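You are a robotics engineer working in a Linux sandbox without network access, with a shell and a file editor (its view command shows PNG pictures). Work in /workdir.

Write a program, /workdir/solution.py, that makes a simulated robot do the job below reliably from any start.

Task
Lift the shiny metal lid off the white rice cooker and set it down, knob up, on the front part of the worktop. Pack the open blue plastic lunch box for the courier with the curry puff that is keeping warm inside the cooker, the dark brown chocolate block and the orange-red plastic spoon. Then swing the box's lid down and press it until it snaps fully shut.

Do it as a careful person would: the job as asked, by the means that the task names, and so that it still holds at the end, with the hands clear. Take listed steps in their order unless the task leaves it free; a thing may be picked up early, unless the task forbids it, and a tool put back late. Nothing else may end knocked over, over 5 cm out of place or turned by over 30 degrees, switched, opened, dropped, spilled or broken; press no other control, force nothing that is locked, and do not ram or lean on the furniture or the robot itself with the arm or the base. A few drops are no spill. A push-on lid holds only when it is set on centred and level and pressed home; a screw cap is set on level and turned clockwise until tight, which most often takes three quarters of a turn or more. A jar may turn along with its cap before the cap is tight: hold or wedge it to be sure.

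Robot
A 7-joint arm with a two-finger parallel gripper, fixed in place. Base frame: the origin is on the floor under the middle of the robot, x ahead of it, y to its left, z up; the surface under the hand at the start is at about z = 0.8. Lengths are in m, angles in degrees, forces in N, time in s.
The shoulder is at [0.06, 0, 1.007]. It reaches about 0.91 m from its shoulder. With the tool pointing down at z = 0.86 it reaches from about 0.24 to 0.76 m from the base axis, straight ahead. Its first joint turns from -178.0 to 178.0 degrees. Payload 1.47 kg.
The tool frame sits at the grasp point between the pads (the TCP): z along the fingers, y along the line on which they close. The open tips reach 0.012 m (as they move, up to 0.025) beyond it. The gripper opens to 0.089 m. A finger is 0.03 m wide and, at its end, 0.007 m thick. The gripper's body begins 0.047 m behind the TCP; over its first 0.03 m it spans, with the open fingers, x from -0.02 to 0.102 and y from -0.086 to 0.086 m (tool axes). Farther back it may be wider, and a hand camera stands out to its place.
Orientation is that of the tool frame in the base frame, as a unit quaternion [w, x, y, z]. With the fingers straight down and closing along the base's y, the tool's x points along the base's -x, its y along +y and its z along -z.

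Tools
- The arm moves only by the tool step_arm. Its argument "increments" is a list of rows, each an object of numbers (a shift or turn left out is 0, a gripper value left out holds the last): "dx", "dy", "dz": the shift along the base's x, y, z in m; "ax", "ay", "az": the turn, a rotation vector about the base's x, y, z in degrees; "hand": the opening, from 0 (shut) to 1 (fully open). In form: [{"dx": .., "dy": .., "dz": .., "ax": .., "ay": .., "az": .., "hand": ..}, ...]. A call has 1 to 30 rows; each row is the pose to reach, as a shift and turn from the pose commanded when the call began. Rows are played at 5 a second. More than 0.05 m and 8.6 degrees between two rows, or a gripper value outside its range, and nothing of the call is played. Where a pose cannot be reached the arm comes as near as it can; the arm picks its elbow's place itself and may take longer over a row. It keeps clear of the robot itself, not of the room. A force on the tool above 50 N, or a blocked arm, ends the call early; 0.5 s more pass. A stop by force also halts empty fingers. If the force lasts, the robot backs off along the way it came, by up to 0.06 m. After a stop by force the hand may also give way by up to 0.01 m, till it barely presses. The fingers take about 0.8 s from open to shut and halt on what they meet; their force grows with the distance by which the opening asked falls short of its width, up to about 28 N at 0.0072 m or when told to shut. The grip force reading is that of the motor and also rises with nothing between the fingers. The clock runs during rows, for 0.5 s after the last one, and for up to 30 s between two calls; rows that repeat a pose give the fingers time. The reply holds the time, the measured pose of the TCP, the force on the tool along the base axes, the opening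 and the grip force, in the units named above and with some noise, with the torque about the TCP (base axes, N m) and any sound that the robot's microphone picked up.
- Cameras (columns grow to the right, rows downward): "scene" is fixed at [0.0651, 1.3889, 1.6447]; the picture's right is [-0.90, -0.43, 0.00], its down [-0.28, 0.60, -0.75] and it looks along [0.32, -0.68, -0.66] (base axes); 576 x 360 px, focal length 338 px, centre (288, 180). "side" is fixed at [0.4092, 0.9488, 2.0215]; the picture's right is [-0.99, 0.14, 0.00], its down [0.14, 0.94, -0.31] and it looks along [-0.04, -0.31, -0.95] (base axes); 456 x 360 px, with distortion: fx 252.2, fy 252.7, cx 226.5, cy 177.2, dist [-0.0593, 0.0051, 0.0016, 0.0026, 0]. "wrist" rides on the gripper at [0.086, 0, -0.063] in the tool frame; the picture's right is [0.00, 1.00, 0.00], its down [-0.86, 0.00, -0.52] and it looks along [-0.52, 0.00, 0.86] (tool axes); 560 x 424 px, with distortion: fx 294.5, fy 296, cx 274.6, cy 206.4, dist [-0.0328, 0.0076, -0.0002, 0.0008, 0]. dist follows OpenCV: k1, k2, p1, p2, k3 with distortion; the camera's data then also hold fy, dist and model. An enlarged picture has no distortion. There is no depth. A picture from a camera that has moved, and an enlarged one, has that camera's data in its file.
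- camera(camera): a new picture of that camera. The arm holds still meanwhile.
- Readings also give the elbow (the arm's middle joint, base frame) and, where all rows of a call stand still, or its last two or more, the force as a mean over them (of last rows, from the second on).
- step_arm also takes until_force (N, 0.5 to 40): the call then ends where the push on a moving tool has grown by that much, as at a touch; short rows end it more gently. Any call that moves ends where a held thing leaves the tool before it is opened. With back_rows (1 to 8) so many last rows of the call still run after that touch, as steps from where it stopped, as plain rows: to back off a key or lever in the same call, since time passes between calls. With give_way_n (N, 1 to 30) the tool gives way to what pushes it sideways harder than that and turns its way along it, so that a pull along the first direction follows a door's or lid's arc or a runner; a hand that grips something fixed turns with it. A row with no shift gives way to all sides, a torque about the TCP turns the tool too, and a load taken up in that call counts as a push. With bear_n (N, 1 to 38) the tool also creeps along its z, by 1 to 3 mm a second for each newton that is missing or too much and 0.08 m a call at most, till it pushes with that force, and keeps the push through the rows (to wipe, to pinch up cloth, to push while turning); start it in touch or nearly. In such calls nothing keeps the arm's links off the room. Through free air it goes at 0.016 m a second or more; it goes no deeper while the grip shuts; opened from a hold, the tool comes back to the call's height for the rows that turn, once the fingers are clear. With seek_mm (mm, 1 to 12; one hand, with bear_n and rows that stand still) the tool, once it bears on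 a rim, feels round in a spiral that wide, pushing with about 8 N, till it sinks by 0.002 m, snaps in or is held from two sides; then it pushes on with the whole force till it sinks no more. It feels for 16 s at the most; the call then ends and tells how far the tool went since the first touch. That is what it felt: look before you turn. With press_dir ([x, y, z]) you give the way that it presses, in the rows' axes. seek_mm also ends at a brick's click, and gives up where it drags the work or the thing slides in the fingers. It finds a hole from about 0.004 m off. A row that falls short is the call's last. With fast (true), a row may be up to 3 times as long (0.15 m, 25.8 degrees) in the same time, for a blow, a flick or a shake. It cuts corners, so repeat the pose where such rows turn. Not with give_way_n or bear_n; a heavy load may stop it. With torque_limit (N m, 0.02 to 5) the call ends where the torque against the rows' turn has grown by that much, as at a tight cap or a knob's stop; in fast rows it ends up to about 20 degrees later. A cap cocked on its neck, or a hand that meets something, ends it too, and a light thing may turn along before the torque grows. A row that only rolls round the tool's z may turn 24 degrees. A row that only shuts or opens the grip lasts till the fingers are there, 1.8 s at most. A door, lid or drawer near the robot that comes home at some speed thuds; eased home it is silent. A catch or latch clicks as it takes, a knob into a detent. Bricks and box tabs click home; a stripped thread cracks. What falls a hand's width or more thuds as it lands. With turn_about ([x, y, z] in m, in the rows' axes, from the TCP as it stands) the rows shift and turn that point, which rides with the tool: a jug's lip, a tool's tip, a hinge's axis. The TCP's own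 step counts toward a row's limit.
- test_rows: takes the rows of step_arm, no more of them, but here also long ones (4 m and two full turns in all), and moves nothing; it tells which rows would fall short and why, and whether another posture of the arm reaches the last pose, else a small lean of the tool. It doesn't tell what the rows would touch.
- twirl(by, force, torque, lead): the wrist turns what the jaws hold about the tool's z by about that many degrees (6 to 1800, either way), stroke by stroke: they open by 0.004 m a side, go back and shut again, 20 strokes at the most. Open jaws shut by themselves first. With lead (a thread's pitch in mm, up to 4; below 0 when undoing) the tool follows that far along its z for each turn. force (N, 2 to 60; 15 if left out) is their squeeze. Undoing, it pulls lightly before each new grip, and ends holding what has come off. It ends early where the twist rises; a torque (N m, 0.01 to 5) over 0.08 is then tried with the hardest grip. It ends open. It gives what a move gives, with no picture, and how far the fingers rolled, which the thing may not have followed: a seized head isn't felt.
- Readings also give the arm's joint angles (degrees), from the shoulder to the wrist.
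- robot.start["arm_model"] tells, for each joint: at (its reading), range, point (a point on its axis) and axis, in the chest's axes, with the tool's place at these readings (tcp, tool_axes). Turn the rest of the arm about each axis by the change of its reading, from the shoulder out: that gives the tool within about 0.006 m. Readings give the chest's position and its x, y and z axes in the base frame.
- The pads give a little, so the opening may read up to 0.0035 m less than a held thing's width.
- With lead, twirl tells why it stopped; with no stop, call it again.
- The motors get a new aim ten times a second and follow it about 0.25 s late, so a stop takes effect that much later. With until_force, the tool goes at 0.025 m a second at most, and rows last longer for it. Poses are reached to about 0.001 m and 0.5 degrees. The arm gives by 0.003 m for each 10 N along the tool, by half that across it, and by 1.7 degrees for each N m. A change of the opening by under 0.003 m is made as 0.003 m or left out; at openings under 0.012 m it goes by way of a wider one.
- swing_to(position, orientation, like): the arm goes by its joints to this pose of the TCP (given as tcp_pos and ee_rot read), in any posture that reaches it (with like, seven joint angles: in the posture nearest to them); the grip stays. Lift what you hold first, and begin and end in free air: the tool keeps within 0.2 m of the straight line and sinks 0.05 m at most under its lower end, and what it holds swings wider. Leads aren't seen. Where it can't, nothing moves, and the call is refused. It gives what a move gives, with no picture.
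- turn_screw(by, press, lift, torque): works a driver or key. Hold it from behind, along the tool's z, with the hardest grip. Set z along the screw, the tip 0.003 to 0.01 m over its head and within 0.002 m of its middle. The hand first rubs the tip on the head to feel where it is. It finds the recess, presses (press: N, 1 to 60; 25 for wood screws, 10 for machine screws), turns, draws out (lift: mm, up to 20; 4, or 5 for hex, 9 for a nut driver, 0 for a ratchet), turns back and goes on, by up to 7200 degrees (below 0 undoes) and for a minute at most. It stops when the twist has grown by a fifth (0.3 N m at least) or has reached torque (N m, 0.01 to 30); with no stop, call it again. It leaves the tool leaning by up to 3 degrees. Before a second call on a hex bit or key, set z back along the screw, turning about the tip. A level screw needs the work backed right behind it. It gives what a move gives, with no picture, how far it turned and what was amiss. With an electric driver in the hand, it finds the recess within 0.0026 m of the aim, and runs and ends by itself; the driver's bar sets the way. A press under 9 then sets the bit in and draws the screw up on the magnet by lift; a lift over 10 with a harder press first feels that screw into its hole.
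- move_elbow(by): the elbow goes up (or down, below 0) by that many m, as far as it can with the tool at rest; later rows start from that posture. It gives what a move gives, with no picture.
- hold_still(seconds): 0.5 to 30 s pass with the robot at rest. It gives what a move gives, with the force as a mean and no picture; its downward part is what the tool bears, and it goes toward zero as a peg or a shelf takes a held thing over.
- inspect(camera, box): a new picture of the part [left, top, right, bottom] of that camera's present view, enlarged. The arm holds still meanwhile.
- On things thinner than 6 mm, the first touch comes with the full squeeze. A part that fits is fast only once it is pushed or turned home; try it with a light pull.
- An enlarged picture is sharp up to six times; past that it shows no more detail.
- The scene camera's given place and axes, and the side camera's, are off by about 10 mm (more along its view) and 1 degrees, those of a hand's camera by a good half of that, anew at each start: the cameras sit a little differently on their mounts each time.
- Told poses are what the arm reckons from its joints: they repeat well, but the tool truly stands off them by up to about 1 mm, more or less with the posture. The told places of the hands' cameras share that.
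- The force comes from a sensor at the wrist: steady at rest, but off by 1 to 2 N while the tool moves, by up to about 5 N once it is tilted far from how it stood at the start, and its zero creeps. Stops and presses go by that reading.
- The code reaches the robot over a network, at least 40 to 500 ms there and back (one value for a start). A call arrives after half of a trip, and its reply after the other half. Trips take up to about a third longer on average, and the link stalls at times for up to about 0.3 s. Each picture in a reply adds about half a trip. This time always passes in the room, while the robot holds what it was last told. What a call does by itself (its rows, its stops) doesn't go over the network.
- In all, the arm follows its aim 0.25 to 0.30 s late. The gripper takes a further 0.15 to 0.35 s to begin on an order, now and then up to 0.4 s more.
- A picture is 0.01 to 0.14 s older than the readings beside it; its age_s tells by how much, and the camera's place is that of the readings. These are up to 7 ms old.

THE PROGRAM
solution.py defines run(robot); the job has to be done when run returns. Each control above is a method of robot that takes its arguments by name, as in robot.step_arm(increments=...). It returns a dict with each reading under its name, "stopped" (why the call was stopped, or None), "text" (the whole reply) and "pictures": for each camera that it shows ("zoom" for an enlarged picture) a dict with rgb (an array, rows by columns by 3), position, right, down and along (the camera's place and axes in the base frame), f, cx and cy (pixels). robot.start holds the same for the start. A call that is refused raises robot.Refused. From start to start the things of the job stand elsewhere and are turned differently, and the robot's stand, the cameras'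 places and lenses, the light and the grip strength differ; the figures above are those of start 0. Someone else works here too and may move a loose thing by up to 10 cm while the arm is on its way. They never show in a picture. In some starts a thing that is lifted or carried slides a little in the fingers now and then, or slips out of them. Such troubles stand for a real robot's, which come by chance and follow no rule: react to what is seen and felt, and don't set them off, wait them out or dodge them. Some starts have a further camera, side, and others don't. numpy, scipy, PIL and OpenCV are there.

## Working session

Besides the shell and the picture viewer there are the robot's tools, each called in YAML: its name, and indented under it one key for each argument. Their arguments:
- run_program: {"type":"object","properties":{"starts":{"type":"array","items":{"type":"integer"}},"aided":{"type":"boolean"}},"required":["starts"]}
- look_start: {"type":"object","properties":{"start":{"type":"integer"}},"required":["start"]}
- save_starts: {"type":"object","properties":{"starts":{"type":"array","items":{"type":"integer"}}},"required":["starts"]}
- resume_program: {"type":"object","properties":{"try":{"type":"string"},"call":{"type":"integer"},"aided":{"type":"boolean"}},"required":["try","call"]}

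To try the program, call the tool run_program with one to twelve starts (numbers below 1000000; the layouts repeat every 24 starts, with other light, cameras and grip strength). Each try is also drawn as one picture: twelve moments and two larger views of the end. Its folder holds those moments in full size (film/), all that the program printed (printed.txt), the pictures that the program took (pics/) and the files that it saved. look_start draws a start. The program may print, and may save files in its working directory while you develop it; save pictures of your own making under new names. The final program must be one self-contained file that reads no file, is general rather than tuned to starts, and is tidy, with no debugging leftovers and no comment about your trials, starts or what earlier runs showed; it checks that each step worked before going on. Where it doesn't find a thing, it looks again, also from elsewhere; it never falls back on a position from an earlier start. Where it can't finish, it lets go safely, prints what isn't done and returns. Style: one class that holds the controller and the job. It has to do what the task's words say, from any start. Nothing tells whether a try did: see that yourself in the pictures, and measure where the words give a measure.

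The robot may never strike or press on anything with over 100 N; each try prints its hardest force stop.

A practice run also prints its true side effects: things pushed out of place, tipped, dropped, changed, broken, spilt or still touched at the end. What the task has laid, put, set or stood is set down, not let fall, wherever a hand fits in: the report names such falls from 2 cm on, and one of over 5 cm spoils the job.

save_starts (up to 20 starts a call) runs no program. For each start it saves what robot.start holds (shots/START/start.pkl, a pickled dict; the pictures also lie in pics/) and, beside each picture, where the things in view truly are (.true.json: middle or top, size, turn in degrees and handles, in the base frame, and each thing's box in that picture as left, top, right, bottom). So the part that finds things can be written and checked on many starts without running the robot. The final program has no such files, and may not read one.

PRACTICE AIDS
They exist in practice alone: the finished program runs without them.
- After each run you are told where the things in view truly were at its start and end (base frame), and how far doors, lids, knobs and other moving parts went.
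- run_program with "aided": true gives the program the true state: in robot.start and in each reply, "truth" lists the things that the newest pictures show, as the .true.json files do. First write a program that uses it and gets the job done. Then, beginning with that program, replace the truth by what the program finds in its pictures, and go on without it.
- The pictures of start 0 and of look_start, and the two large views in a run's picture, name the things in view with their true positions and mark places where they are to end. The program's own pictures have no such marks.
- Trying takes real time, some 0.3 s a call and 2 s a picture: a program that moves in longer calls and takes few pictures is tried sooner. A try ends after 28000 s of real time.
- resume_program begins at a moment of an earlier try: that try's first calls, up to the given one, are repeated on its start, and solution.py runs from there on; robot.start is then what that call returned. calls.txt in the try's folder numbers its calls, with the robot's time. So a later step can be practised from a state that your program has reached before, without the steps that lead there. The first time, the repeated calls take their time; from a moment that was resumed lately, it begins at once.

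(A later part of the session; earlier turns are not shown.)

```bash
cd /workdir && sed -n 1200,1570p final_95d18a33.py
```

```text
    def find(self, name):
        """Look down on a thing; where it does not show, look elsewhere and from higher up."""
        if not self.load and self.opening < FULL_OPENING:
            self.grip(FULL_OPENING)
        places = self.search_places(name)
        near = 0.33 if name in ("box", "curry puff") else 0.26
        for place, distance in [(places[0], near)] + [(place, 0.42) for place in places]:
            plan = self.plan_view(place, distance)
            if plan.cost < (UNSAFE if place is places[0] else TIGHT / 2):
                self.travel(*plan.pose)
                if self.spot(name):
                    return
        raise RuntimeError(f"cannot find the {name}")

    def look_around(self, bearing, height, attitudes):
        """Pictures from one place high over the worktop, with the hand at each yaw and pitch."""
        eye, pictures = flat(self.shoulder) + heading(bearing) * 0.38 + UP * height, []
        for yaw, pitch in attitudes:
            rot = attitude(bearing + yaw * DEG, pitch * DEG)
            self.swing(eye - rot @ self.camera_place, rot)
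            pictures.append(self.take_picture())
        return pictures

    def middle_bearing(self, pictures):
        """The bearing halfway between the box and the bare worktop within reach."""
        self.tint = worktop_tint(pictures)
        views = [self.develop(picture) for picture in pictures]
        ways = GRID - self.shoulder
        total = 1e-3 * unit(self.pos - self.shoulder)
        for kind in ("box", "worktop"):
            cells = (votes(views, [grown(view.masks[kind], -4) for view in views]) > 0.5) & (norm(ways) < 0.7)
            total += unit(flat(ways[cells].sum(axis=0))) * min(cells.sum() / 200, 1)
        return azimuth(total)

    def calibrate(self, pictures):
        """Find how the hand's camera truly sits, and with it the box. Gives the corrected views."""
        self.tint, self.mount = worktop_tint(pictures), [mount_shift(pictures), np.zeros(3)]
        matches = [self.match_box(self.develop(picture)) for picture in pictures]
        best = best_of(matches)
        if not is_plain(best):
            raise RuntimeError("cannot find the box")
        agreeing = [match for match in matches if is_plain(match) and not has_moved(best, match, 0.02, 8 * DEG)]
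        self.mount[1], self.things["box"] = mount_twist(agreeing)
        return [self.develop(picture) for picture in pictures]

    def map_clutter(self, views):
        """Map how far each place is from unknown things, low down and at hand height, and find the open end."""
        known = [part for name in self.things.keys() - {"lid", "cooker"} for part in solids(name, self.things[name])]
        covered = [grown(silhouette(view, known), 7) & ~view.hidden for view in views]
        cluttered = [~(view.masks["pale"] | view.hidden | cover) for view, cover in zip(views, covered)]
        from_cooker = flat(GRID - self.things["cooker"].at)
        cooker = norm(from_cooker) < np.where(from_cooker @ self.inward < -0.03, LEVER_REACH + 0.025, COOKER_RADIUS)
        maps = []
        for height in TABLE + np.array([0, 0.06, 0.09]):
            bare = ((votes(views, [view.masks["pale"] for view in views], height) > 0.6)
                    | ((votes(views, covered, height) > 0.5) & (votes(views, cluttered, height) < 0.5)))
            maps.append(signed_distance(grown(bare | cooker | (self.depth(GRID) < 0.02), 2, -2)))
        self.room, self.headroom = np.min(maps, axis=0), maps[1]
        along = np.cross(UP, self.inward)
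        free = (votes(views, [view.masks["worktop"] for view in views]) > 0.5) & (self.headroom > 0.04)
        offsets = from_cooker[free & (np.abs(self.depth(GRID) - LID_DEPTH) < 0.12)] @ along
        self.open_end = along * np.sign(np.sum(offsets[np.abs(offsets) < 0.7]))

    def find_cooker(self, views):
        """Take a close look at the likeliest metal discs in the views until one is the cooker's lid."""
        discs = metal_discs(views, LID_SEAT) * (self.depth(GRID) > 0.1) * (norm(GRID - self.shoulder) < REACH)
        while discs.max() > 0.4:
            at = flat(GRID[peak(discs)]) + UP * LID_SEAT
            self.things["cooker"] = posed(at)
            self.map_clutter(views)
            self.travel(*self.plan_view(at, 0.28).pose)
            if self.spot("lid"):
                self.things["cooker"] = posed(self.things["lid"].at)
                return self.map_clutter(views)
            discs[norm(flat(GRID - at)) < 0.08] = 0
        raise RuntimeError("cannot find the cooker")

    def survey(self):
        """Calibrate the hand's camera, find the things of the job and map the worktop."""
        self.grip(FULL_OPENING)
        out = flat(self.pos - self.shoulder)
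        in_and_up = -unit(out) * excess(norm(out), 0.4) + UP * excess(SURVEY_HEIGHT - 0.05, self.pos[2])
        self.follow([(self.pos + in_and_up, self.rot)])
        self.pictures += self.look_around(azimuth(out), SURVEY_HEIGHT + 0.04, [(0, 24)])
        bearing = self.middle_bearing(self.pictures) + next(self.survey_turns)
        self.pictures += self.look_around(bearing, SURVEY_HEIGHT, [(0, 24), (75, 55), (0, 55), (-75, 55)])
        views = self.calibrate(self.pictures)
        self.inward, self.edge = front_edge(views)
        if self.depth(self.shoulder) > -0.08 or not 0 < self.depth(self.things["box"].at) < 0.4:
            raise RuntimeError("cannot make out the worktop's edge")
        self.find_cooker(views)
        beside_box = self.things["box"].at + self.open_end * 0.3
        overview = self.plan_view(beside_box + self.inward * (LID_DEPTH - self.depth(beside_box)), 0.45)
        if overview.cost < TIGHT / 2:
            self.travel(*overview.pose)
            views.append(self.look())
        for name in ("chocolate", "spoon"):
            match = best_of([self.match_item(view, name) for view in views])
            if is_plain(match):
                self.things[name] = posed(match.at, match.yaw)
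            else:
                self.find(name)
        self.map_clutter(views)
        self.last_places["curry puff"] = flat(self.things["cooker"].at) + UP * POT_FLOOR

    # ----------------------------------------------------------- the job

    def is_packed(self, name):
        """Whether an item lies wholly inside the box and low enough for the lid."""
        if name not in self.things:
            return False
        points = into(self.things["box"], np.vstack(solids(name, self.things[name])))
        return prism_distance(points, BOX_HALF - 0.002, 0, BOX_RIM + 0.015).max() < 0

    def is_holding(self, name, width):
        """Whether the fingers press on something of about this width."""
        least = 1 if name == "curry puff" else 5
        slack = 0.005 if name == "spoon" else 0.01
        return self.reply["grasp_force"] > least and abs(self.reply["grip_width"] - width) < slack

    def line_up(self, name):
        """Bring the open fingers close over a thing, looking at it on the way. Gives the grasp."""
        for _ in range(5):
            plan = self.plan_knob_grasp() if name == "lid" else self.plan_grasp(name)
            if plan.cost > UNSAFE:
                self.find(name)
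                continue
            thing = self.things[name]
            pos, rot = plan.pose
            self.travel(pos - rot[:, 2] * HOVER, rot)
            self.grip(plan.width + GRASPS[name].spare)
            for close in (False, True):
                seen = self.spot(name)
                if not seen or has_moved(thing, self.things[name], 0.012, 12 * DEG):
                    break
                pos, rot = carried(plan.pose, thing, self.things[name])
                if close:
                    return pos, rot, plan.width
                if not self.follow([(pos - rot[:, 2] * 0.056, rot)], 0.005, until_force=6):
                    raise RuntimeError(f"the hand met something over the {name}")
            self.withdraw()
            if not seen:
                self.find(name)
        raise RuntimeError(f"could not line up on the {name}")

    def pick(self, name):
        """Take a thing and lift it off its footing."""
        pos, rot, width = self.line_up(name)
        self.failed_grasps[name].append(azimuth(rot[:, 0]))
        propped = self.things[name].at[2] > BOX_FLOOR + 0.004
        end = pos - UP * (0 if name != "spoon" else 0.01 if propped else 0.004)
        self.follow([(pos - rot[:, 2] * 0.04, rot), (end, rot)], 0.005, until_force=3.5)
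        if self.pos[2] - pos[2] > (0.012 if name == "lid" else 0.004):
            raise RuntimeError(f"the hand met something over the {name}")
        if name == "curry puff":
            self.squeeze(width)
        elif name == "chocolate":
            self.grip(width - 0.006)
        elif name == "lid":
            self.grip(0, give_way_n=4)
        else:
            self.grip(0)
        if not self.is_holding(name, width):
            raise RuntimeError(f"missed the {name}")
        self.failed_grasps[name].clear()
        self.load = as_load(name, self.things.pop(name), (self.pos, self.rot), width)
        if name == "lid":
            self.shift(UP * 0.03, 0.01)
            if self.pos[2] > POT_RIM + LID_HEIGHT:
                self.shift(-self.inward * 0.05, 0.02)
        else:
            self.shift(-rot[:, 2] * 0.012, 0.006)
        self.check_load()

    def check_load(self):
        """Make sure that the load is still there, and tighten a grip on the puff that has gone slack."""
        if self.load.name == "curry puff" and 0.7 < self.reply["grasp_force"] < 2.9:
            self.grip(self.opening - SMALLEST_GRIP_STEP)
        if not self.is_holding(self.load.name, self.load.width):
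            raise RuntimeError(f"lost the {self.load.name}")

    def set_down(self, pose, place):
        """Lower what is held until it stands, then let go and back away."""
        pos, rot = pose
        self.go((pos + UP * CARRY_HEIGHT, rot), pace=0.02)
        for _ in range(2):
            touched = self.touch(pos - UP * 0.02, rot, 2.5)
            self.check_load()
            if self.pos[2] - pos[2] < 0.005:
                break
        if self.pos[2] - pos[2] > 0.024 or not touched:
            self.go((pos + UP * CARRY_HEIGHT, rot), pace=0.02)
            raise RuntimeError(f"found no footing for the {self.load.name}")
        load, self.load = self.load, None
        self.things[load.name] = place
        self.grip(self.reply["grip_width"] + RELEASE_SPARE * (2 if load.name == "lid" else 1))
        clear = self.pos - self.rot[:, 2] * 0.02
        self.go((clear, self.rot), (clear + UP * 0.08, self.rot), pace=0.02)

    def withdraw(self):
        """Back the hand out of where it is, along its fingers."""
        inside = "cooker" in self.things and norm(flat(self.pos - self.things["cooker"].at)) < COOKER_RADIUS
        height = POT_RIM + 0.03 if inside else TABLE + (0.085 if self.load else 0.13)
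        if self.pos[2] < height:
            self.follow([(self.pos + self.rot[:, 2] * (height - self.pos[2]) / self.rot[2, 2], self.rot)], 0.02)

    def move_lid(self):
        """Lift the lid off the cooker and stand it on the front part of the worktop."""
        if not self.load:
            if "lid" not in self.things:
                self.find("lid")
            self.pick("lid")
        plan = self.plan_lid_spot(self.load)
        self.travel(plan.pose[0] + UP * CARRY_HEIGHT, plan.pose[1])
        # Should the lid not come to stand here, the next spot has to be another.
        self.room = np.minimum(self.room, norm(GRID - plan.place.at) + 0.05)
        self.set_down(plan.pose, plan.place)
        self.find("lid")
        astray = self.things["lid"].at - plan.place.at
        if norm(astray) > 0.04 or astray[2] > 0.01:
            raise RuntimeError("the lid does not lie where it was put")

    def pack(self, name):
        """Put one item on the floor of the box. After a mishap, look whether the box is as it was."""
        in_doubt = self.has_knocked or self.load is not None
        if not self.load:
            if name not in self.things:
                self.find(name)
            if self.is_packed(name) and (len(self.failed_grasps[name]) > 3 or self.plan_grasp(name).cost > TIGHT):
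                return
            self.pick(name)
        confirmed = in_doubt and self.confirm_box()
        for _ in range(4):
            if self.things["box"].tilt < FLAP_OPEN:
                raise RuntimeError("the box's lid has come down")
            plan = self.plan_packing(name)
            self.withdraw()
            self.check_load()
            self.travel(plan.pose[0] + UP * CARRY_HEIGHT, plan.pose[1])
            if confirmed or self.box_is_in_place():
                return self.set_down(plan.pose, plan.place)
            confirmed = self.confirm_box()
        raise RuntimeError("could not line up on the box")

    def confirm_box(self):
        """Find the box anew and move what is packed along with it. True if it stands where it stood."""
        before, packed = self.things["box"], list(filter(self.is_packed, SIZES))
        self.find("box")
        box = self.things["box"]
        for name in packed:
            item = self.things[name]
            self.things[name] = posed(out_of(box, into(before, item.at)), item.yaw + box.yaw - before.yaw)
        return box.tilt == before.tilt and not has_moved(before, box, 0.01, 6 * DEG)

    def missing_items(self):
        """Look into the box and name the items that are not in it."""
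        self.find("box")
        for name in SIZES:
            if not self.spot(name, self.things["box"].view) and name in self.things:
                self.last_places[name] = self.things.pop(name).at
        return [name for name in SIZES if not self.is_packed(name)]

    def swing_flap(self):
        """Push the box's lid over until it lies on the box."""
        plan = self.plan_swing()
        self.grip(0)
        self.travel(plan.way[0] + UP * 0.07, plan.rot)
        if not self.box_is_in_place():
            if not self.confirm_box():
                raise RuntimeError("the box has moved")
            self.grip(0)
            self.travel(plan.way[0] + UP * 0.07, plan.rot)
        if self.touch(plan.way[0], plan.rot, 3):
            self.shift(UP * 0.06)
            self.find("box")
            raise RuntimeError("the hand met something behind the box")
        self.follow([(pos, plan.rot) for pos in plan.way[1:]], 0.02, until_force=12)
        self.shift(UP * 0.05)
        self.things["box"].tilt = FLAP_AJAR
        self.find("box")
        if self.things["box"].tilt > FLAP_AJAR:
            raise RuntimeError("the box's lid is still up")

    def snap_flap(self):
        """Press the lid at its catch, harder each time, until it stays down."""
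        pos, rot = self.plan_press()
        self.grip(0)
        self.travel(pos + UP * 0.04, rot)
        self.touch(pos + UP * 0.016, rot, 2)
        for force in (18, 28, 38):
            self.touch(pos - UP * 0.02, rot, force, 0.002)
            clicked = "click" in self.reply["text"]
            self.shift(UP * 0.018, 0.006)
            self.touch(pos - UP * 0.006, rot, 2)
            standing = self.pos[2] - pos[2]
            self.shift(UP * 0.008, 0.006)
            if standing < (0.004 if clicked else 0.002):
                self.shift(UP * 0.08)
                return
        raise RuntimeError("the box's lid does not snap shut")

    def close_box(self):
        if self.things["box"].tilt > FLAP_AJAR:
            self.swing_flap()
        self.snap_flap()

    def persist(self, step, *arguments):
        """Run a step; after a mishap, free the hand and try again."""
        for tries_left in reversed(range(8)):
            try:
                return step(*arguments)
            except Exception as mishap:
                print(f"{step.__name__}: {mishap}")
                if not tries_left:
                    raise
                self.recover()

    def recover(self):
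        """Note where a lost load should be looked for, free the fingers and back away."""
        self.note(self.robot.hold_still(seconds=1))
        if self.load and not self.is_holding(self.load.name, self.load.width):
            over_pot = norm(flat(self.pos - self.things["cooker"].at)) < POT_RADIUS
            floor = TABLE if not over_pot else LID_SEAT if self.load.name == "lid" else POT_FLOOR
            self.last_places[self.load.name], self.load = flat(self.pos) + UP * floor, None
        if not self.load and self.reply["grasp_force"] > 1.5 and self.reply["grip_width"] > 0.004:
            self.grip(self.reply["grip_width"] + RELEASE_SPARE)
        self.withdraw()

    def let_go(self):
        """Stand what is still held on whatever is under it and lift the hand clear."""
        if self.load:
            self.touch(self.pos + self.rot[:, 2] * (TABLE - self.pos[2]) / self.rot[2, 2], self.rot, 3)
            self.load = None
            self.grip(self.reply["grip_width"] + RELEASE_SPARE)
        self.withdraw()
        self.follow([(self.pos + UP * np.clip(TRAVEL_HEIGHT - self.pos[2], 0, 0.15), self.rot)])

    def run(self):
        """Do the job, and shut the box only once all three items are seen in it."""
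        to_do = ["set the cooker's lid down"] + [f"pack the {name}" for name in SIZES] + ["shut the box"]
        try:
            self.persist(self.survey)
            self.persist(self.move_lid)
            to_do.pop(0)
            missing = list(SIZES)
            for _ in range(3):
                for name in missing:
                    self.persist(self.pack, name)
                    to_do.remove(f"pack the {name}")
                missing = self.persist(self.missing_items)
                to_do = [f"pack the {name}" for name in missing] + to_do[-1:]
                if not missing:
                    self.persist(self.close_box)
                    to_do = []
                    break
        except Exception as mishap:
            print(f"Giving up: {mishap}")
        self.let_go()
        print("Not done: " + ", ".join(to_do) if to_do else "The lunch box is packed and shut.")


def run(robot):
    LunchPacker(robot).run()
```

run_program:
  starts: [300,301,302,303,304,305,306,307,308,309,310,311]

```text
start 300: the program ran to its end; ended at 304 s after 130 calls; force stops 0; side effects: none; picture: runs/052_start300/film.png
truly, at the start (base frame, m): rice cooker lid middle [0.69, 0.245, 0.982], turned -135.0 degrees; worktop top [0.4, 0.58, 0.8], turned 180.0 degrees; lunch box top [0.352, 0.385, 0.804], turned 113.0 degrees; chocolate block middle [0.272, 0.562, 0.81], turned 41.0 degrees; soup spoon middle [0.398, 0.64, 0.803], turned -146.0 degrees; lunch box lid middle [0.249, 0.342, 0.91], turned to 105.0 degrees (shut 0.0, open 105.0); lunch box middle [0.352, 0.385, 0.821], turned 113.0 degrees; cook lever middle [0.598, 0.337, 0.871], turned to -0.0 degrees (shut 0.0, open 16.0); canister lid middle [0.735, 0.44, 1.045],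 turned 180.0 degrees; mango middle [0.621, 0.626, 0.888], turned -160.0 degrees; mixer whisk middle [0.547, 0.0, 1.078], turned to -0.0 degrees (shut 0.0, open 360.0); rice cooker pot middle [0.69, 0.245, 0.899], turned -135.0 degrees; green canister middle [0.735, 0.44, 0.92], turned 180.0 degrees
truly, at the end (base frame, m): rice cooker lid middle [0.35, 0.135, 0.828], turned -44.0 degrees; worktop top [0.4, 0.58, 0.8], turned 180.0 degrees; lunch box top [0.352, 0.385, 0.804], turned 113.0 degrees; chocolate block middle [0.389, 0.346, 0.814], turned -159.0 degrees; soup spoon middle [0.327, 0.374, 0.807], turned 113.0 degrees; lunch box lid middle [0.355, 0.386, 0.867], turned to -0.0 degrees (shut 0.0, open 105.0); lunch box middle [0.352, 0.385, 0.821], turned 113.0 degrees; cook lever middle [0.598, 0.337, 0.871], turned to -0.0 degrees (shut 0.0, open 16.0); canister lid middle [0.735, 0.44, 1.045], turned 180.0 degrees; mango middle [0.621, 0.626, 0.888], turned -160.0 degrees; mango middle [0.629, 0.584, 0.837], turned 165.0 degrees; green canister middle [0.735, 0.44, 0.92], turned 180.0 degrees; rice cooker pot middle [0.69, 0.245, 0.899], turned -135.0 degrees; rice cooker middle [0.687, 0.248, 0.875], turned -135.0 degrees; mango middle [0.587, 0.679, 0.842], turned -92.0 degrees; blue basin middle [0.625, 0.655, 0.849], turned 180.0 degrees
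truly, parts that move: lunch box lid turns from 0 (shut) to 105 (open) degrees: 105 at the start, -0 to 105 on the way, -0 at the end; cook lever turns from 0 (shut) to 16 (open) degrees: -0 at the start, -0 to -0 on the way, -0 at the end; mixer whisk turns from 0 (shut) to 360 (open) degrees: -0 at the start, -0 to -0 on the way, -0 at the end; mixer head turns from 0 (shut) to 52 (open) degrees: 52 at the start, 52 to 52 on the way, 52 at the end; cutlery unit top drawer slides from 0 (shut) to 380 (open) mm: 0 at the start, 0 to 0 on the way, 0 at the end; water temperature dial turns from 0 (shut) to 240 (open) degrees: 0 at the start, 0 to 0 on the way, 0 at the end; dispenser tap turns from 0 (shut) to 60 (open) degrees: 0 at the start, 0 to 0 on the way, 0 at the end; pot cupboard left door turns from 0 (shut) to 92 (open) degrees: 0 at the start, 0 to 0 on the way, 0 at the end
The lunch box is packed and shut.

start 301: the program ran to its end; ended at 327 s after 124 calls; force stops 0; side effects: none; picture: runs/052_start301/film.png
truly, at the start (base frame, m): rice cooker lid middle [0.69, 0.295, 0.982], turned -135.0 degrees; worktop top [0.4, 0.63, 0.8], turned 180.0 degrees; lunch box top [0.284, 0.119, 0.804], turned -83.0 degrees; chocolate block middle [0.244, 0.491, 0.81], turned 94.0 degrees; soup spoon middle [0.265, 0.382, 0.803], turned 131.0 degrees; lunch box lid middle [0.395, 0.132, 0.91], turned to 105.0 degrees (shut 0.0, open 105.0); mixer whisk middle [0.547, 0.05, 1.078], turned to -0.0 degrees (shut 0.0, open 360.0)
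truly, at the end (base frame, m): rice cooker lid middle [0.35, 0.669, 0.828], turned -69.0 degrees; worktop top [0.4, 0.63, 0.8], turned 180.0 degrees; lunch box top [0.286, 0.12, 0.804], turned -83.0 degrees; chocolate block middle [0.27, 0.068, 0.814], turned 108.0 degrees; soup spoon middle [0.312, 0.123, 0.807], turned 98.0 degrees; lunch box lid middle [0.283, 0.119, 0.867], turned to -0.0 degrees (shut 0.0, open 105.0); lunch box middle [0.286, 0.12, 0.821], turned -83.0 degrees; mixer whisk middle [0.547, 0.05, 1.078], turned to -0.0 degrees (shut 0.0, open 360.0); dispenser tap middle [0.402, -0.19, 1.231], turned to 0.0 degrees (shut 0.0, open 60.0)
truly, parts that move: lunch box lid turns from 0 (shut) to 105 (open) degrees: 105 at the start, -0 to 105 on the way, -0 at the end; mixer whisk turns from 0 (shut) to 360 (open) degrees: -0 at the start, -0 to -0 on the way, -0 at the end; mixer head turns from 0 (shut) to 52 (open) degrees: 52 at the start, 52 to 52 on the way, 52 at the end; cook lever turns from 0 (shut) to 16 (open) degrees: -0 at the start, -0 to -0 on the way, -0 at the end; cutlery unit top drawer slides from 0 (shut) to 380 (open) mm: 0 at the start, 0 to 0 on the way, 0 at the end; pot cupboard right door turns from 0 (shut) to 92 (open) degrees: 0 at the start, 0 to 0 on the way, 0 at the end; mixer speed dial turns from 0 (shut) to 120 (open) degrees: 0 at the start, 0 to 0 on the way, 0 at the end; dispenser tap turns from 0 (shut) to 60 (open) degrees: 0 at the start, 0 to 0 on the way, 0 at the end
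The lunch box is packed and shut.

start 302: the program ran to its end; ended at 294 s after 128 calls; force stops 0; side effects: none; picture: runs/052_start302/film.png
truly, at the start (base frame, m): rice cooker lid middle [0.696, -0.35, 0.982], turned 180.0 degrees; worktop top [0.728, 0.092, 0.8], turned 135.0 degrees; lunch box top [0.345, -0.123, 0.804], turned -137.0 degrees; chocolate block middle [0.52, -0.222, 0.81], turned 30.0 degrees; soup spoon middle [0.542, 0.023, 0.803], turned -176.0 degrees; lunch box lid middle [0.422, -0.205, 0.91], turned to 105.0 degrees (shut 0.0, open 105.0); lunch box middle [0.345, -0.123, 0.821], turned -137.0 degrees
truly, at the end (base frame, m): rice cooker lid middle [0.755, 0.195, 0.828], turned -136.0 degrees; worktop top [0.728, 0.092, 0.8], turned 135.0 degrees; lunch box top [0.348, -0.124, 0.804], turned -137.0 degrees; chocolate block middle [0.298, -0.142, 0.814], turned 59.0 degrees; soup spoon middle [0.365, -0.145, 0.807], turned 42.0 degrees; lunch box lid middle [0.346, -0.122, 0.867], turned to -0.0 degrees (shut 0.0, open 105.0); lunch box middle [0.348, -0.124, 0.821], turned -137.0 degrees; mixer whisk middle [0.422, -0.422, 1.078], turned to -0.0 degrees (shut 0.0, open 360.0); water temperature dial middle [0.117, -0.456, 1.165], turned to 0.0 degrees (shut 0.0, open 240.0); cook lever middle [0.696, -0.22, 0.871], turned to -0.0 degrees (shut 0.0, open 16.0)
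truly, parts that move: lunch box lid turns from 0 (shut) to 105 (open) degrees: 105 at the start, -0 to 105 on the way, -0 at the end; mixer whisk turns from 0 (shut) to 360 (open) degrees: -0 at the start, -0 to -0 on the way, -0 at the end; water temperature dial turns from 0 (shut) to 240 (open) degrees: 0 at the start, 0 to 0 on the way, 0 at the end; dispenser tap turns from 0 (shut) to 60 (open) degrees: 0 at the start, 0 to 0 on the way, 0 at the end; mixer head turns from 0 (shut) to 52 (open) degrees: 52 at the start, 52 to 52 on the way, 52 at the end; cook lever turns from 0 (shut) to 16 (open) degrees: -0 at the start, -0 to -0 on the way, -0 at the end; pot cupboard left door turns from 0 (shut) to 92 (open) degrees: 0 at the start, 0 to 0 on the way, 0 at the end; pot cupboard right door turns from 0 (shut) to 92 (open) degrees: 0 at the start, 0 to 0 on the way, 0 at the end
The lunch box is packed and shut.

start 303: the program ran to its end; ended at 327 s after 121 calls; force stops 0; side effects: none; picture: runs/052_start303/film.png
truly, at the start (base frame, m): rice cooker lid middle [0.69, 0.295, 0.982], turned -135.0 degrees; worktop top [0.4, 0.63, 0.8], turned 180.0 degrees; lunch box top [0.3, 0.306, 0.804], turned -109.0 degrees; chocolate block middle [0.474, 0.411, 0.81], turned 140.0 degrees; soup spoon middle [0.379, 0.699, 0.803], turned -50.0 degrees; lunch box lid middle [0.406, 0.269, 0.91], turned to 105.0 degrees (shut 0.0, open 105.0); mixer whisk middle [0.547, 0.05, 1.078], turned to -0.0 degrees (shut 0.0, open 360.0); water temperature dial middle [0.355, -0.19, 1.165], turned to 0.0 degrees (shut 0.0, open 240.0); dispenser tap middle [0.402, -0.19, 1.231], turned to 0.0 degrees (shut 0.0, open 60.0); mixer head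 middle [0.729, 0.05, 1.142], turned to 52.0 degrees (shut 0.0, open 52.0)
truly, at the end (base frame, m): rice cooker lid middle [0.35, 0.536, 0.828], turned -124.0 degrees; worktop top [0.4, 0.63, 0.8], turned 180.0 degrees; lunch box top [0.308, 0.309, 0.804], turned -113.0 degrees; chocolate block middle [0.308, 0.364, 0.814], turned -109.0 degrees; soup spoon middle [0.337, 0.318, 0.807], turned 65.0 degrees; lunch box lid middle [0.306, 0.31, 0.867], turned to -0.0 degrees (shut 0.0, open 105.0); lunch box middle [0.308, 0.309, 0.821], turned -113.0 degrees; cook lever middle [0.598, 0.387, 0.871], turned to -0.0 degrees (shut 0.0, open 16.0); mixer whisk middle [0.547, 0.05, 1.078], turned to -0.0 degrees (shut 0.0, open 360.0)
truly, parts that move: lunch box lid turns from 0 (shut) to 105 (open) degrees: 105 at the start, -0 to 105 on the way, -0 at the end; mixer whisk turns from 0 (shut) to 360 (open) degrees: -0 at the start, -0 to -0 on the way, -0 at the end; water temperature dial turns from 0 (shut) to 240 (open) degrees: 0 at the start, 0 to 0 on the way, 0 at the end; dispenser tap turns from 0 (shut) to 60 (open) degrees: 0 at the start, 0 to 0 on the way, 0 at the end; mixer head turns from 0 (shut) to 52 (open) degrees: 52 at the start, 52 to 52 on the way, 52 at the end; cook lever turns from 0 (shut) to 16 (open) degrees: -0 at the start, -0 to -0 on the way, -0 at the end; cutlery unit top drawer slides from 0 (shut) to 380 (open) mm: 0 at the start, 0 to 0 on the way, 0 at the end; pot cupboard right door turns from 0 (shut) to 92 (open) degrees: 0 at the start, 0 to 0 on the way, 0 at the end
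The lunch box is packed and shut.

start 304: the program ran to its end; ended at 329 s after 142 calls; force stops 0; side effects: none; picture: runs/052_start304/film.png
truly, at the start (base frame, m): rice cooker lid middle [0.74, 0.245, 0.982], turned -135.0 degrees; worktop top [0.45, 0.58, 0.8], turned 180.0 degrees; lunch box top [0.424, 0.32, 0.804], turned 163.0 degrees; chocolate block middle [0.396, 0.546, 0.81], turned 161.0 degrees; soup spoon middle [0.394, 0.468, 0.803], turned -166.0 degrees; lunch box lid middle [0.392, 0.213, 0.91], turned to 105.0 degrees (shut 0.0, open 105.0); lunch box middle [0.424, 0.32, 0.821], turned 163.0 degrees; cook lever middle [0.648, 0.337, 0.871], turned to -0.0 degrees (shut 0.0, open 16.0); mixer whisk middle [0.597, 0.0, 1.078], turned to -0.0 degrees (shut 0.0, open 360.0)
truly, at the end (base frame, m): rice cooker lid middle [0.402, 0.714, 0.828], turned -71.0 degrees; worktop top [0.45, 0.58, 0.8], turned 180.0 degrees; lunch box top [0.424, 0.32, 0.804], turned 163.0 degrees; chocolate block middle [0.382, 0.354, 0.814], turned 96.0 degrees; soup spoon middle [0.415, 0.293, 0.807], turned -17.0 degrees; lunch box lid middle [0.425, 0.323, 0.867], turned to -0.0 degrees (shut 0.0, open 105.0); lunch box middle [0.424, 0.32, 0.821], turned 163.0 degrees; cook lever middle [0.648, 0.337, 0.871], turned to -0.0 degrees (shut 0.0, open 16.0); canister lid middle [0.785, 0.44, 1.045], turned 180.0 degrees; rice cooker pot middle [0.74, 0.245, 0.899], turned -135.0 degrees; rice cooker middle [0.737, 0.248, 0.875], turned -135.0 degrees; green canister middle [0.785, 0.44, 0.92], turned 180.0 degrees; mango middle [0.671, 0.626, 0.888], turned -160.0 degrees; mango middle [0.679, 0.584, 0.837], turned 165.0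 degrees; mixer whisk middle [0.597, 0.0, 1.078], turned to -0.0 degrees (shut 0.0, open 360.0); mango middle [0.637, 0.679, 0.842], turned -92.0 degrees
truly, parts that move: lunch box lid turns from 0 (shut) to 105 (open) degrees: 105 at the start, -0 to 105 on the way, -0 at the end; cook lever turns from 0 (shut) to 16 (open) degrees: -0 at the start, -0 to -0 on the way, -0 at the end; mixer whisk turns from 0 (shut) to 360 (open) degrees: -0 at the start, -0 to -0 on the way, -0 at the end; water temperature dial turns from 0 (shut) to 240 (open) degrees: 0 at the start, 0 to 0 on the way, 0 at the end; dispenser tap turns from 0 (shut) to 60 (open) degrees: 0 at the start, 0 to 0 on the way, 0 at the end; mixer head turns from 0 (shut) to 52 (open) degrees: 52 at the start, 52 to 52 on the way, 52 at the end; pot cupboard left door turns from 0 (shut) to 92 (open) degrees: 0 at the start, 0 to 0 on the way, 0 at the end; pot cupboard right door turns from 0 (shut) to 92 (open) degrees: 0 at the start, 0 to 0 on the way, 0 at the end
move_lid: stopped in row 5: the held thing left the tool; the commanded pose is now the measured one
The lunch box is packed and shut.

start 305: the program ran to its end; ended at 346 s after 153 calls; force stops 0; side effects: rice cooker lid was let fall 5 cm into its place; picture: runs/052_start305/film.png
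truly, at the start (base frame, m): rice cooker lid middle [0.732, -0.315, 0.982], turned 180.0 degrees; worktop top [0.764, 0.127, 0.8], turned 135.0 degrees; lunch box top [0.517, 0.013, 0.804], turned -103.0 degrees; chocolate block middle [0.71, -0.034, 0.81], turned 164.0 degrees; soup spoon middle [0.723, 0.135, 0.803], turned -82.0 degrees; lunch box lid middle [0.626, -0.012, 0.91], turned to 105.0 degrees (shut 0.0, open 105.0); lunch box middle [0.517, 0.013, 0.821], turned -103.0 degrees
truly, at the end (base frame, m): rice cooker lid middle [0.599, -0.234, 0.902], turned -156.0 degrees; worktop top [0.764, 0.127, 0.8], turned 135.0 degrees; lunch box top [0.517, 0.013, 0.804], turned -103.0 degrees; chocolate block middle [0.71, -0.034, 0.81], turned 164.0 degrees; soup spoon middle [0.723, 0.135, 0.803], turned -82.0 degrees; lunch box lid middle [0.626, -0.012, 0.91], turned to 105.0 degrees (shut 0.0, open 105.0); lunch box middle [0.517, 0.013, 0.821], turned -103.0 degrees; cook lever middle [0.732, -0.185, 0.871], turned to -0.0 degrees (shut 0.0, open 16.0); mango middle [0.952, 0.004, 0.888], turned 155.0 degrees; canister lid middle [0.902, -0.209, 1.045], turned 135.0 degrees
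truly, parts that move: lunch box lid turns from 0 (shut) to 105 (open) degrees: 105 at the start, 105 to 105 on the way, 105 at the end; mixer whisk turns from 0 (shut) to 360 (open) degrees: -0 at the start, -0 to -0 on the way, -0 at the end; water temperature dial turns from 0 (shut) to 240 (open) degrees: 0 at the start, 0 to 0 on the way, 0 at the end; dispenser tap turns from 0 (shut) to 60 (open) degrees: 0 at the start, 0 to 0 on the way, 0 at the end; cook lever turns from 0 (shut) to 16 (open) degrees: -0 at the start, -0 to -0 on the way, -0 at the end; mixer head turns from 0 (shut) to 52 (open) degrees: 52 at the start, 52 to 52 on the way, 52 at the end
move_lid: stopped in row 7: the held thing left the tool; the commanded pose is now the measured one
move_lid: cannot find the lid
move_lid: cannot find the lid
move_lid: cannot find the lid
move_lid: cannot find the lid
move_lid: cannot find the lid
move_lid: cannot find the lid
move_lid: cannot find the lid
Giving up: cannot find the lid
Not done: set the cooker's lid down, pack the curry puff, pack the chocolate, pack the spoon, shut the box

start 306: the program ran to its end; ended at 433 s after 172 calls; force stops 0; side effects: none; picture: runs/052_start306/film.png
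truly, at the start (base frame, m): rice cooker lid middle [0.69, 0.245, 0.982], turned -135.0 degrees; worktop top [0.4, 0.58, 0.8], turned 180.0 degrees; lunch box top [0.288, 0.332, 0.804], turned 102.0 degrees; chocolate block middle [0.409, 0.658, 0.81], turned 62.0 degrees; soup spoon middle [0.283, 0.653, 0.803], turned -42.0 degrees; lunch box lid middle [0.179, 0.309, 0.91], turned to 105.0 degrees (shut 0.0, open 105.0); mixer whisk middle [0.547, 0.0, 1.078], turned to -0.0 degrees (shut 0.0, open 360.0); water temperature dial middle [0.355, -0.24, 1.165], turned to 0.0 degrees (shut 0.0, open 240.0); dispenser tap middle [0.402, -0.24, 1.231], turned to 0.0 degrees (shut 0.0, open 60.0); mixer head middle [0.729, 0.0, 1.142], turned to 52.0 degrees (shut 0.0, open 52.0)
truly, at the end (base frame, m): rice cooker lid middle [0.456, 0.444, 0.828], turned -88.0 degrees; worktop top [0.4, 0.58, 0.8], turned 180.0 degrees; curry puff middle [0.297, 0.374, 0.815], turned -82.0 degrees; lunch box top [0.288, 0.332, 0.804], turned 102.0 degrees; chocolate block middle [0.319, 0.285, 0.814], turned 102.0 degrees; soup spoon middle [0.347, 0.702, 0.803], turned -34.0 degrees; lunch box lid middle [0.179, 0.309, 0.91], turned to 105.0 degrees (shut 0.0, open 105.0); mango middle [0.587, 0.679, 0.842], turned -92.0 degrees; mango middle [0.621, 0.626, 0.888], turned -160.0 degrees; blue basin middle [0.625, 0.655, 0.849], turned 180.0 degrees; mango middle [0.629, 0.584, 0.837], turned 165.0 degrees; lunch box middle [0.288, 0.332, 0.821], turned 102.0 degrees; mango middle [0.661, 0.688, 0.842], turned -83.0 degrees; cook lever middle [0.598, 0.337, 0.871], turned to -0.0 degrees (shut 0.0, open 16.0)
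truly, parts that move: lunch box lid turns from 0 (shut) to 105 (open) degrees: 105 at the start, 105 to 105 on the way, 105 at the end; mixer whisk turns from 0 (shut) to 360 (open) degrees: -0 at the start, -0 to -0 on the way, -0 at the end; water temperature dial turns from 0 (shut) to 240 (open) degrees: 0 at the start, 0 to 0 on the way, 0 at the end; dispenser tap turns from 0 (shut) to 60 (open) degrees: 0 at the start, 0 to 0 on the way, 0 at the end; mixer head turns from 0 (shut) to 52 (open) degrees: 52 at the start, 52 to 52 on the way, 52 at the end; cook lever turns from 0 (shut) to 16 (open) degrees: -0 at the start, -0 to -0 on the way, -0 at the end; pot cupboard right door turns from 0 (shut) to 92 (open) degrees: 0 at the start, 0 to 0 on the way, 0 at the end; pot cupboard left door turns from 0 (shut) to 92 (open) degrees: 0 at the start, 0 to 0 on the way, 0 at the end
pack: missed the spoon
pack: could not line up on the spoon
pack: could not line up on the spoon
pack: could not line up on the spoon
pack: could not line up on the spoon
pack: could not line up on the spoon
pack: could not line up on the spoon
pack: could not line up on the spoon
Giving up: could not line up on the spoon
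Not done: pack the spoon, shut the box

start 307: the program ran to its end; ended at 294 s after 120 calls; force stops 0; side effects: none; picture: runs/052_start307/film.png
truly, at the start (base frame, m): rice cooker lid middle [0.69, 0.195, 0.982], turned -135.0 degrees; worktop top [0.4, 0.53, 0.8], turned 180.0 degrees; lunch box top [0.338, 0.187, 0.804], turned -162.0 degrees; chocolate block middle [0.394, 0.529, 0.81], turned -100.0 degrees; soup spoon middle [0.291, 0.351, 0.803], turned 19.0 degrees; lunch box lid middle [0.373, 0.081, 0.91], turned to 105.0 degrees (shut 0.0, open 105.0); mixer whisk middle [0.547, -0.05, 1.078], turned to -0.0 degrees (shut 0.0, open 360.0); lunch box middle [0.338, 0.187, 0.821], turned -162.0 degrees
truly, at the end (base frame, m): rice cooker lid middle [0.377, 0.731, 0.828], turned -66.0 degrees; worktop top [0.4, 0.53, 0.8], turned 180.0 degrees; lunch box top [0.339, 0.188, 0.804], turned -162.0 degrees; chocolate block middle [0.283, 0.192, 0.814], turned 139.0 degrees; soup spoon middle [0.346, 0.161, 0.807], turned 15.0 degrees; lunch box lid middle [0.338, 0.19, 0.867], turned to -0.0 degrees (shut 0.0, open 105.0); lunch box middle [0.339, 0.188, 0.821], turned -162.0 degrees; cook lever middle [0.598, 0.287, 0.871], turned to -0.0 degrees (shut 0.0, open 16.0); mixer whisk middle [0.547, -0.05, 1.078], turned to -0.0 degrees (shut 0.0, open 360.0); rice cooker pot middle [0.69, 0.195, 0.899], turned -135.0 degrees; rice cooker middle [0.687, 0.198, 0.875], turned -135.0 degrees; canister lid middle [0.735, 0.39, 1.045], turned 180.0 degrees
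truly, parts that move: lunch box lid turns from 0 (shut) to 105 (open) degrees: 105 at the start, -0 to 105 on the way, -0 at the end; mixer whisk turns from 0 (shut) to 360 (open) degrees: -0 at the start, -0 to -0 on the way, -0 at the end; mixer head turns from 0 (shut) to 52 (open) degrees: 52 at the start, 52 to 52 on the way, 52 at the end; dispenser tap turns from 0 (shut) to 60 (open) degrees: 0 at the start, 0 to 0 on the way, 0 at the end; cook lever turns from 0 (shut) to 16 (open) degrees: -0 at the start, -0 to -0 on the way, -0 at the end
The lunch box is packed and shut.

start 308: the program ran to its end; ended at 347 s after 153 calls; force stops 0; side effects: none; picture: runs/052_start308/film.png
truly, at the start (base frame, m): rice cooker lid middle [0.74, 0.245, 0.982], turned -135.0 degrees; worktop top [0.45, 0.58, 0.8], turned 180.0 degrees; lunch box top [0.382, 0.059, 0.804], turned 37.0 degrees; chocolate block middle [0.528, 0.479, 0.81], turned 18.0 degrees; soup spoon middle [0.341, 0.48, 0.803], turned 76.0 degrees; lunch box lid middle [0.314, 0.148, 0.91], turned to 105.0 degrees (shut 0.0, open 105.0); water temperature dial middle [0.405, -0.24, 1.165], turned to 0.0 degrees (shut 0.0, open 240.0); mixer whisk middle [0.597, 0.0, 1.078], turned to -0.0 degrees (shut 0.0, open 360.0); mixer bowl middle [0.741, -0.255, 1.293], turned -120.0 degrees; mixer head middle [0.779, 0.0, 1.142], turned to 52.0 degrees (shut 0.0, open 52.0); lunch box middle [0.382, 0.059, 0.821], turned 37.0 degrees
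truly, at the end (base frame, m): rice cooker lid middle [0.405, 0.715, 0.828], turned -91.0 degrees; worktop top [0.45, 0.58, 0.8], turned 180.0 degrees; lunch box top [0.382, 0.059, 0.804], turned 37.0 degrees; chocolate block middle [0.353, 0.013, 0.814], turned 155.0 degrees; soup spoon middle [0.348, 0.07, 0.807], turned -140.0 degrees; lunch box lid middle [0.384, 0.057, 0.867], turned to -0.0 degrees (shut 0.0, open 105.0); mixer whisk middle [0.597, 0.0, 1.078], turned to -0.0 degrees (shut 0.0, open 360.0); lunch box middle [0.382, 0.059, 0.821], turned 37.0 degrees; water temperature dial middle [0.405, -0.24, 1.165], turned to 0.0 degrees (shut 0.0, open 240.0); dispenser tap middle [0.452, -0.24, 1.231], turned to 0.0 degrees (shut 0.0, open 60.0); mixer head middle [0.779, 0.0, 1.142], turned to 52.0 degrees (shut 0.0, open 52.0); stand mixer middle [0.7, 0.0, 0.924], turned -90.0 degrees; rice cooker cord middle [0.736, 0.128, 0.812]; rice cooker pot middle [0.74, 0.245, 0.899], turned -135.0 degrees; cook lever middle [0.648, 0.337, 0.871], turned to -0.0 degrees (shut 0.0, open 16.0); rice cooker middle [0.737, 0.248, 0.875], turned -135.0 degrees
truly, parts that move: lunch box lid turns from 0 (shut) to 105 (open) degrees: 105 at the start, -0 to 105 on the way, -0 at the end; water temperature dial turns from 0 (shut) to 240 (open) degrees: 0 at the start, 0 to 0 on the way, 0 at the end; mixer whisk turns from 0 (shut) to 360 (open) degrees: -0 at the start, -0 to -0 on the way, -0 at the end; mixer head turns from 0 (shut) to 52 (open) degrees: 52 at the start, 52 to 52 on the way, 52 at the end; dispenser tap turns from 0 (shut) to 60 (open) degrees: 0 at the start, 0 to 0 on the way, 0 at the end; cook lever turns from 0 (shut) to 16 (open) degrees: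 -0 at the start, -0 to -0 on the way, -0 at the end; pot cupboard left door turns from 0 (shut) to 92 (open) degrees: 0 at the start, 0 to 0 on the way, 0 at the end; cutlery unit top drawer slides from 0 (shut) to 380 (open) mm: 0 at the start, 0 to 0 on the way, 0 at the end
pack: the hand met something over the curry puff
pack: stopped in row 9: the held thing left the tool; the commanded pose is now the measured one
The lunch box is packed and shut.

start 309: the program ran to its end; ended at 334 s after 132 calls; force stops 0; side effects: none; picture: runs/052_start309/film.png
truly, at the start (base frame, m): rice cooker lid middle [0.69, 0.295, 0.982], turned -135.0 degrees; worktop top [0.4, 0.63, 0.8], turned 180.0 degrees; lunch box top [0.381, 0.148, 0.804], turned -78.0 degrees; chocolate block middle [0.365, 0.528, 0.81], turned 21.0 degrees; soup spoon middle [0.319, 0.702, 0.803], turned 129.0 degrees; lunch box lid middle [0.49, 0.172, 0.91], turned to 105.0 degrees (shut 0.0, open 105.0)
truly, at the end (base frame, m): rice cooker lid middle [0.399, 0.395, 0.828], turned -156.0 degrees; worktop top [0.4, 0.63, 0.8], turned 180.0 degrees; lunch box top [0.383, 0.149, 0.804], turned -78.0 degrees; chocolate block middle [0.373, 0.094, 0.814], turned 75.0 degrees; soup spoon middle [0.41, 0.153, 0.807], turned 100.0 degrees; lunch box lid middle [0.381, 0.148, 0.867], turned to -0.0 degrees (shut 0.0, open 105.0); mixer whisk middle [0.547, 0.05, 1.078], turned to -0.0 degrees (shut 0.0, open 360.0); lunch box middle [0.383, 0.149, 0.821], turned -78.0 degrees; water temperature dial middle [0.355, -0.19, 1.165], turned to 0.0 degrees (shut 0.0, open 240.0); dispenser tap middle [0.402, -0.19, 1.231], turned to 0.0 degrees (shut 0.0, open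 60.0); cook lever middle [0.598, 0.387, 0.871], turned to -0.0 degrees (shut 0.0, open 16.0); mixer head middle [0.729, 0.05, 1.142], turned to 52.0 degrees (shut 0.0, open 52.0); rice cooker pot middle [0.69, 0.295, 0.899], turned -135.0 degrees; rice cooker cord middle [0.686, 0.179, 0.812]; rice cooker middle [0.687, 0.298, 0.875], turned -135.0 degrees; stand mixer middle [0.65, 0.05, 0.924], turned -90.0 degrees
truly, parts that move: lunch box lid turns from 0 (shut) to 105 (open) degrees: 105 at the start, -0 to 105 on the way, -0 at the end; mixer whisk turns from 0 (shut) to 360 (open) degrees: -0 at the start, -0 to -0 on the way, -0 at the end; dispenser tap turns from 0 (shut) to 60 (open) degrees: 0 at the start, 0 to 0 on the way, 0 at the end; water temperature dial turns from 0 (shut) to 240 (open) degrees: 0 at the start, 0 to 0 on the way, 0 at the end; mixer head turns from 0 (shut) to 52 (open) degrees: 52 at the start, 52 to 52 on the way, 52 at the end; cook lever turns from 0 (shut) to 16 (open) degrees: -0 at the start, -0 to -0 on the way, -0 at the end; cutlery unit top drawer slides from 0 (shut) to 380 (open) mm: 0 at the start, 0 to 0 on the way, 0 at the end; pot cupboard left door turns from 0 (shut) to 92 (open) degrees: 0 at the start, 0 to 0 on the way, 0 at the end
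The lunch box is packed and shut.

start 310: the program ran to its end; ended at 278 s after 123 calls; force stops 0; side effects: none; picture: runs/052_start310/film.png
truly, at the start (base frame, m): rice cooker lid middle [0.69, 0.295, 0.982], turned -135.0 degrees; worktop top [0.4, 0.63, 0.8], turned 180.0 degrees; lunch box top [0.352, 0.248, 0.804], turned 115.0 degrees; chocolate block middle [0.26, 0.435, 0.81], turned 36.0 degrees; soup spoon middle [0.305, 0.71, 0.803], turned -76.0 degrees; lunch box lid middle [0.25, 0.201, 0.91], turned to 105.0 degrees (shut 0.0, open 105.0); lunch box middle [0.352, 0.248, 0.821], turned 115.0 degrees
truly, at the end (base frame, m): rice cooker lid middle [0.456, 0.508, 0.828], turned -18.0 degrees; worktop top [0.4, 0.63, 0.8], turned 180.0 degrees; lunch box top [0.352, 0.248, 0.804], turned 115.0 degrees; chocolate block middle [0.389, 0.21, 0.814], turned 17.0 degrees; soup spoon middle [0.326, 0.235, 0.807], turned 114.0 degrees; lunch box lid middle [0.354, 0.249, 0.867], turned to -0.0 degrees (shut 0.0, open 105.0); lunch box middle [0.352, 0.248, 0.821], turned 115.0 degrees; mixer whisk middle [0.547, 0.05, 1.078], turned to -0.0 degrees (shut 0.0, open 360.0); cook lever middle [0.598, 0.387, 0.871], turned to -0.0 degrees (shut 0.0, open 16.0); rice cooker pot middle [0.69, 0.295, 0.899], turned -135.0 degrees; rice cooker middle [0.687, 0.298, 0.875], turned -135.0 degrees; rice cooker cord middle [0.686, 0.178, 0.812]; canister lid middle [0.735, 0.49, 1.045], turned 180.0 degrees; mixer head middle [0.729, 0.05, 1.142], turned to 52.0 degrees (shut 0.0, open 52.0); stand mixer middle [0.65, 0.05, 0.924], turned -90.0 degrees; green canister middle [0.735, 0.49, 0.92], turned 180.0 degrees
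truly, parts that move: lunch box lid turns from 0 (shut) to 105 (open) degrees: 105 at the start, -0 to 105 on the way, -0 at the end; mixer whisk turns from 0 (shut) to 360 (open) degrees: -0 at the start, -0 to -0 on the way, -0 at the end; water temperature dial turns from 0 (shut) to 240 (open) degrees: 0 at the start, 0 to 0 on the way, 0 at the end; dispenser tap turns from 0 (shut) to 60 (open) degrees: 0 at the start, 0 to 0 on the way, 0 at the end; mixer head turns from 0 (shut) to 52 (open) degrees: 52 at the start, 52 to 52 on the way, 52 at the end; cook lever turns from 0 (shut) to 16 (open) degrees: -0 at the start, -0 to -0 on the way, -0 at the end
The lunch box is packed and shut.

start 311: the program ran to its end; ended at 270 s after 115 calls; force stops 0; side effects: none; picture: runs/052_start311/film.png
truly, at the start (base frame, m): rice cooker lid middle [0.74, 0.295, 0.982], turned -135.0 degrees; worktop top [0.45, 0.63, 0.8], turned 180.0 degrees; lunch box top [0.421, 0.147, 0.804], turned -172.0 degrees; chocolate block middle [0.448, 0.548, 0.81], turned -72.0 degrees; soup spoon middle [0.404, 0.671, 0.803], turned 41.0 degrees; lunch box lid middle [0.436, 0.036, 0.91], turned to 105.0 degrees (shut 0.0, open 105.0); mixer whisk middle [0.597, 0.05, 1.078], turned to -0.0 degrees (shut 0.0, open 360.0); water temperature dial middle [0.405, -0.19, 1.165], turned to 0.0 degrees (shut 0.0, open 240.0); dispenser tap middle [0.452, -0.19, 1.231], turned to 0.0 degrees (shut 0.0, open 60.0); lunch box middle [0.421, 0.147, 0.821], turned -172.0 degrees; mixer head middle [0.779, 0.05, 1.142], turned to 52.0 degrees (shut 0.0, open 52.0)
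truly, at the end (base frame, m): rice cooker lid middle [0.477, 0.391, 0.828], turned -134.0 degrees; worktop top [0.45, 0.63, 0.8], turned 180.0 degrees; lunch box top [0.422, 0.147, 0.804], turned -172.0 degrees; chocolate block middle [0.369, 0.161, 0.814], turned 74.0 degrees; soup spoon middle [0.421, 0.124, 0.807], turned -2.0 degrees; lunch box lid middle [0.422, 0.15, 0.867], turned to -0.0 degrees (shut 0.0, open 105.0); mixer whisk middle [0.597, 0.05, 1.078], turned to -0.0 degrees (shut 0.0, open 360.0); lunch box middle [0.422, 0.147, 0.821], turned -172.0 degrees; cook lever middle [0.648, 0.387, 0.871], turned to -0.0 degrees (shut 0.0, open 16.0); rice cooker pot middle [0.74, 0.295, 0.899], turned -135.0 degrees; rice cooker middle [0.737, 0.298, 0.875], turned -135.0 degrees; rice cooker cord middle [0.736, 0.178, 0.812]; mixer head middle [0.779, 0.05, 1.142], turned to 52.0 degrees (shut 0.0, open 52.0); stand mixer middle [0.7, 0.05, 0.924], turned -90.0 degrees; dispenser tap middle [0.452, -0.19, 1.231], turned to 0.0 degrees (shut 0.0, open 60.0)
truly, parts that move: lunch box lid turns from 0 (shut) to 105 (open) degrees: 105 at the start, -0 to 105 on the way, -0 at the end; mixer whisk turns from 0 (shut) to 360 (open) degrees: -0 at the start, -0 to -0 on the way, -0 at the end; water temperature dial turns from 0 (shut) to 240 (open) degrees: 0 at the start, 0 to 0 on the way, 0 at the end; dispenser tap turns from 0 (shut) to 60 (open) degrees: 0 at the start, 0 to 0 on the way, 0 at the end; mixer head turns from 0 (shut) to 52 (open) degrees: 52 at the start, 52 to 52 on the way, 52 at the end; cook lever turns from 0 (shut) to 16 (open) degrees: -0 at the start, -0 to -0 on the way, -0 at the end; cutlery unit top drawer slides from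 0 (shut) to 380 (open) mm: 0 at the start, 0 to 0 on the way, 0 at the end; pot cupboard left door turns from 0 (shut) to 92 (open) degrees: 0 at the start, 0 to 0 on the way, 0 at the end
The lunch box is packed and shut.
```

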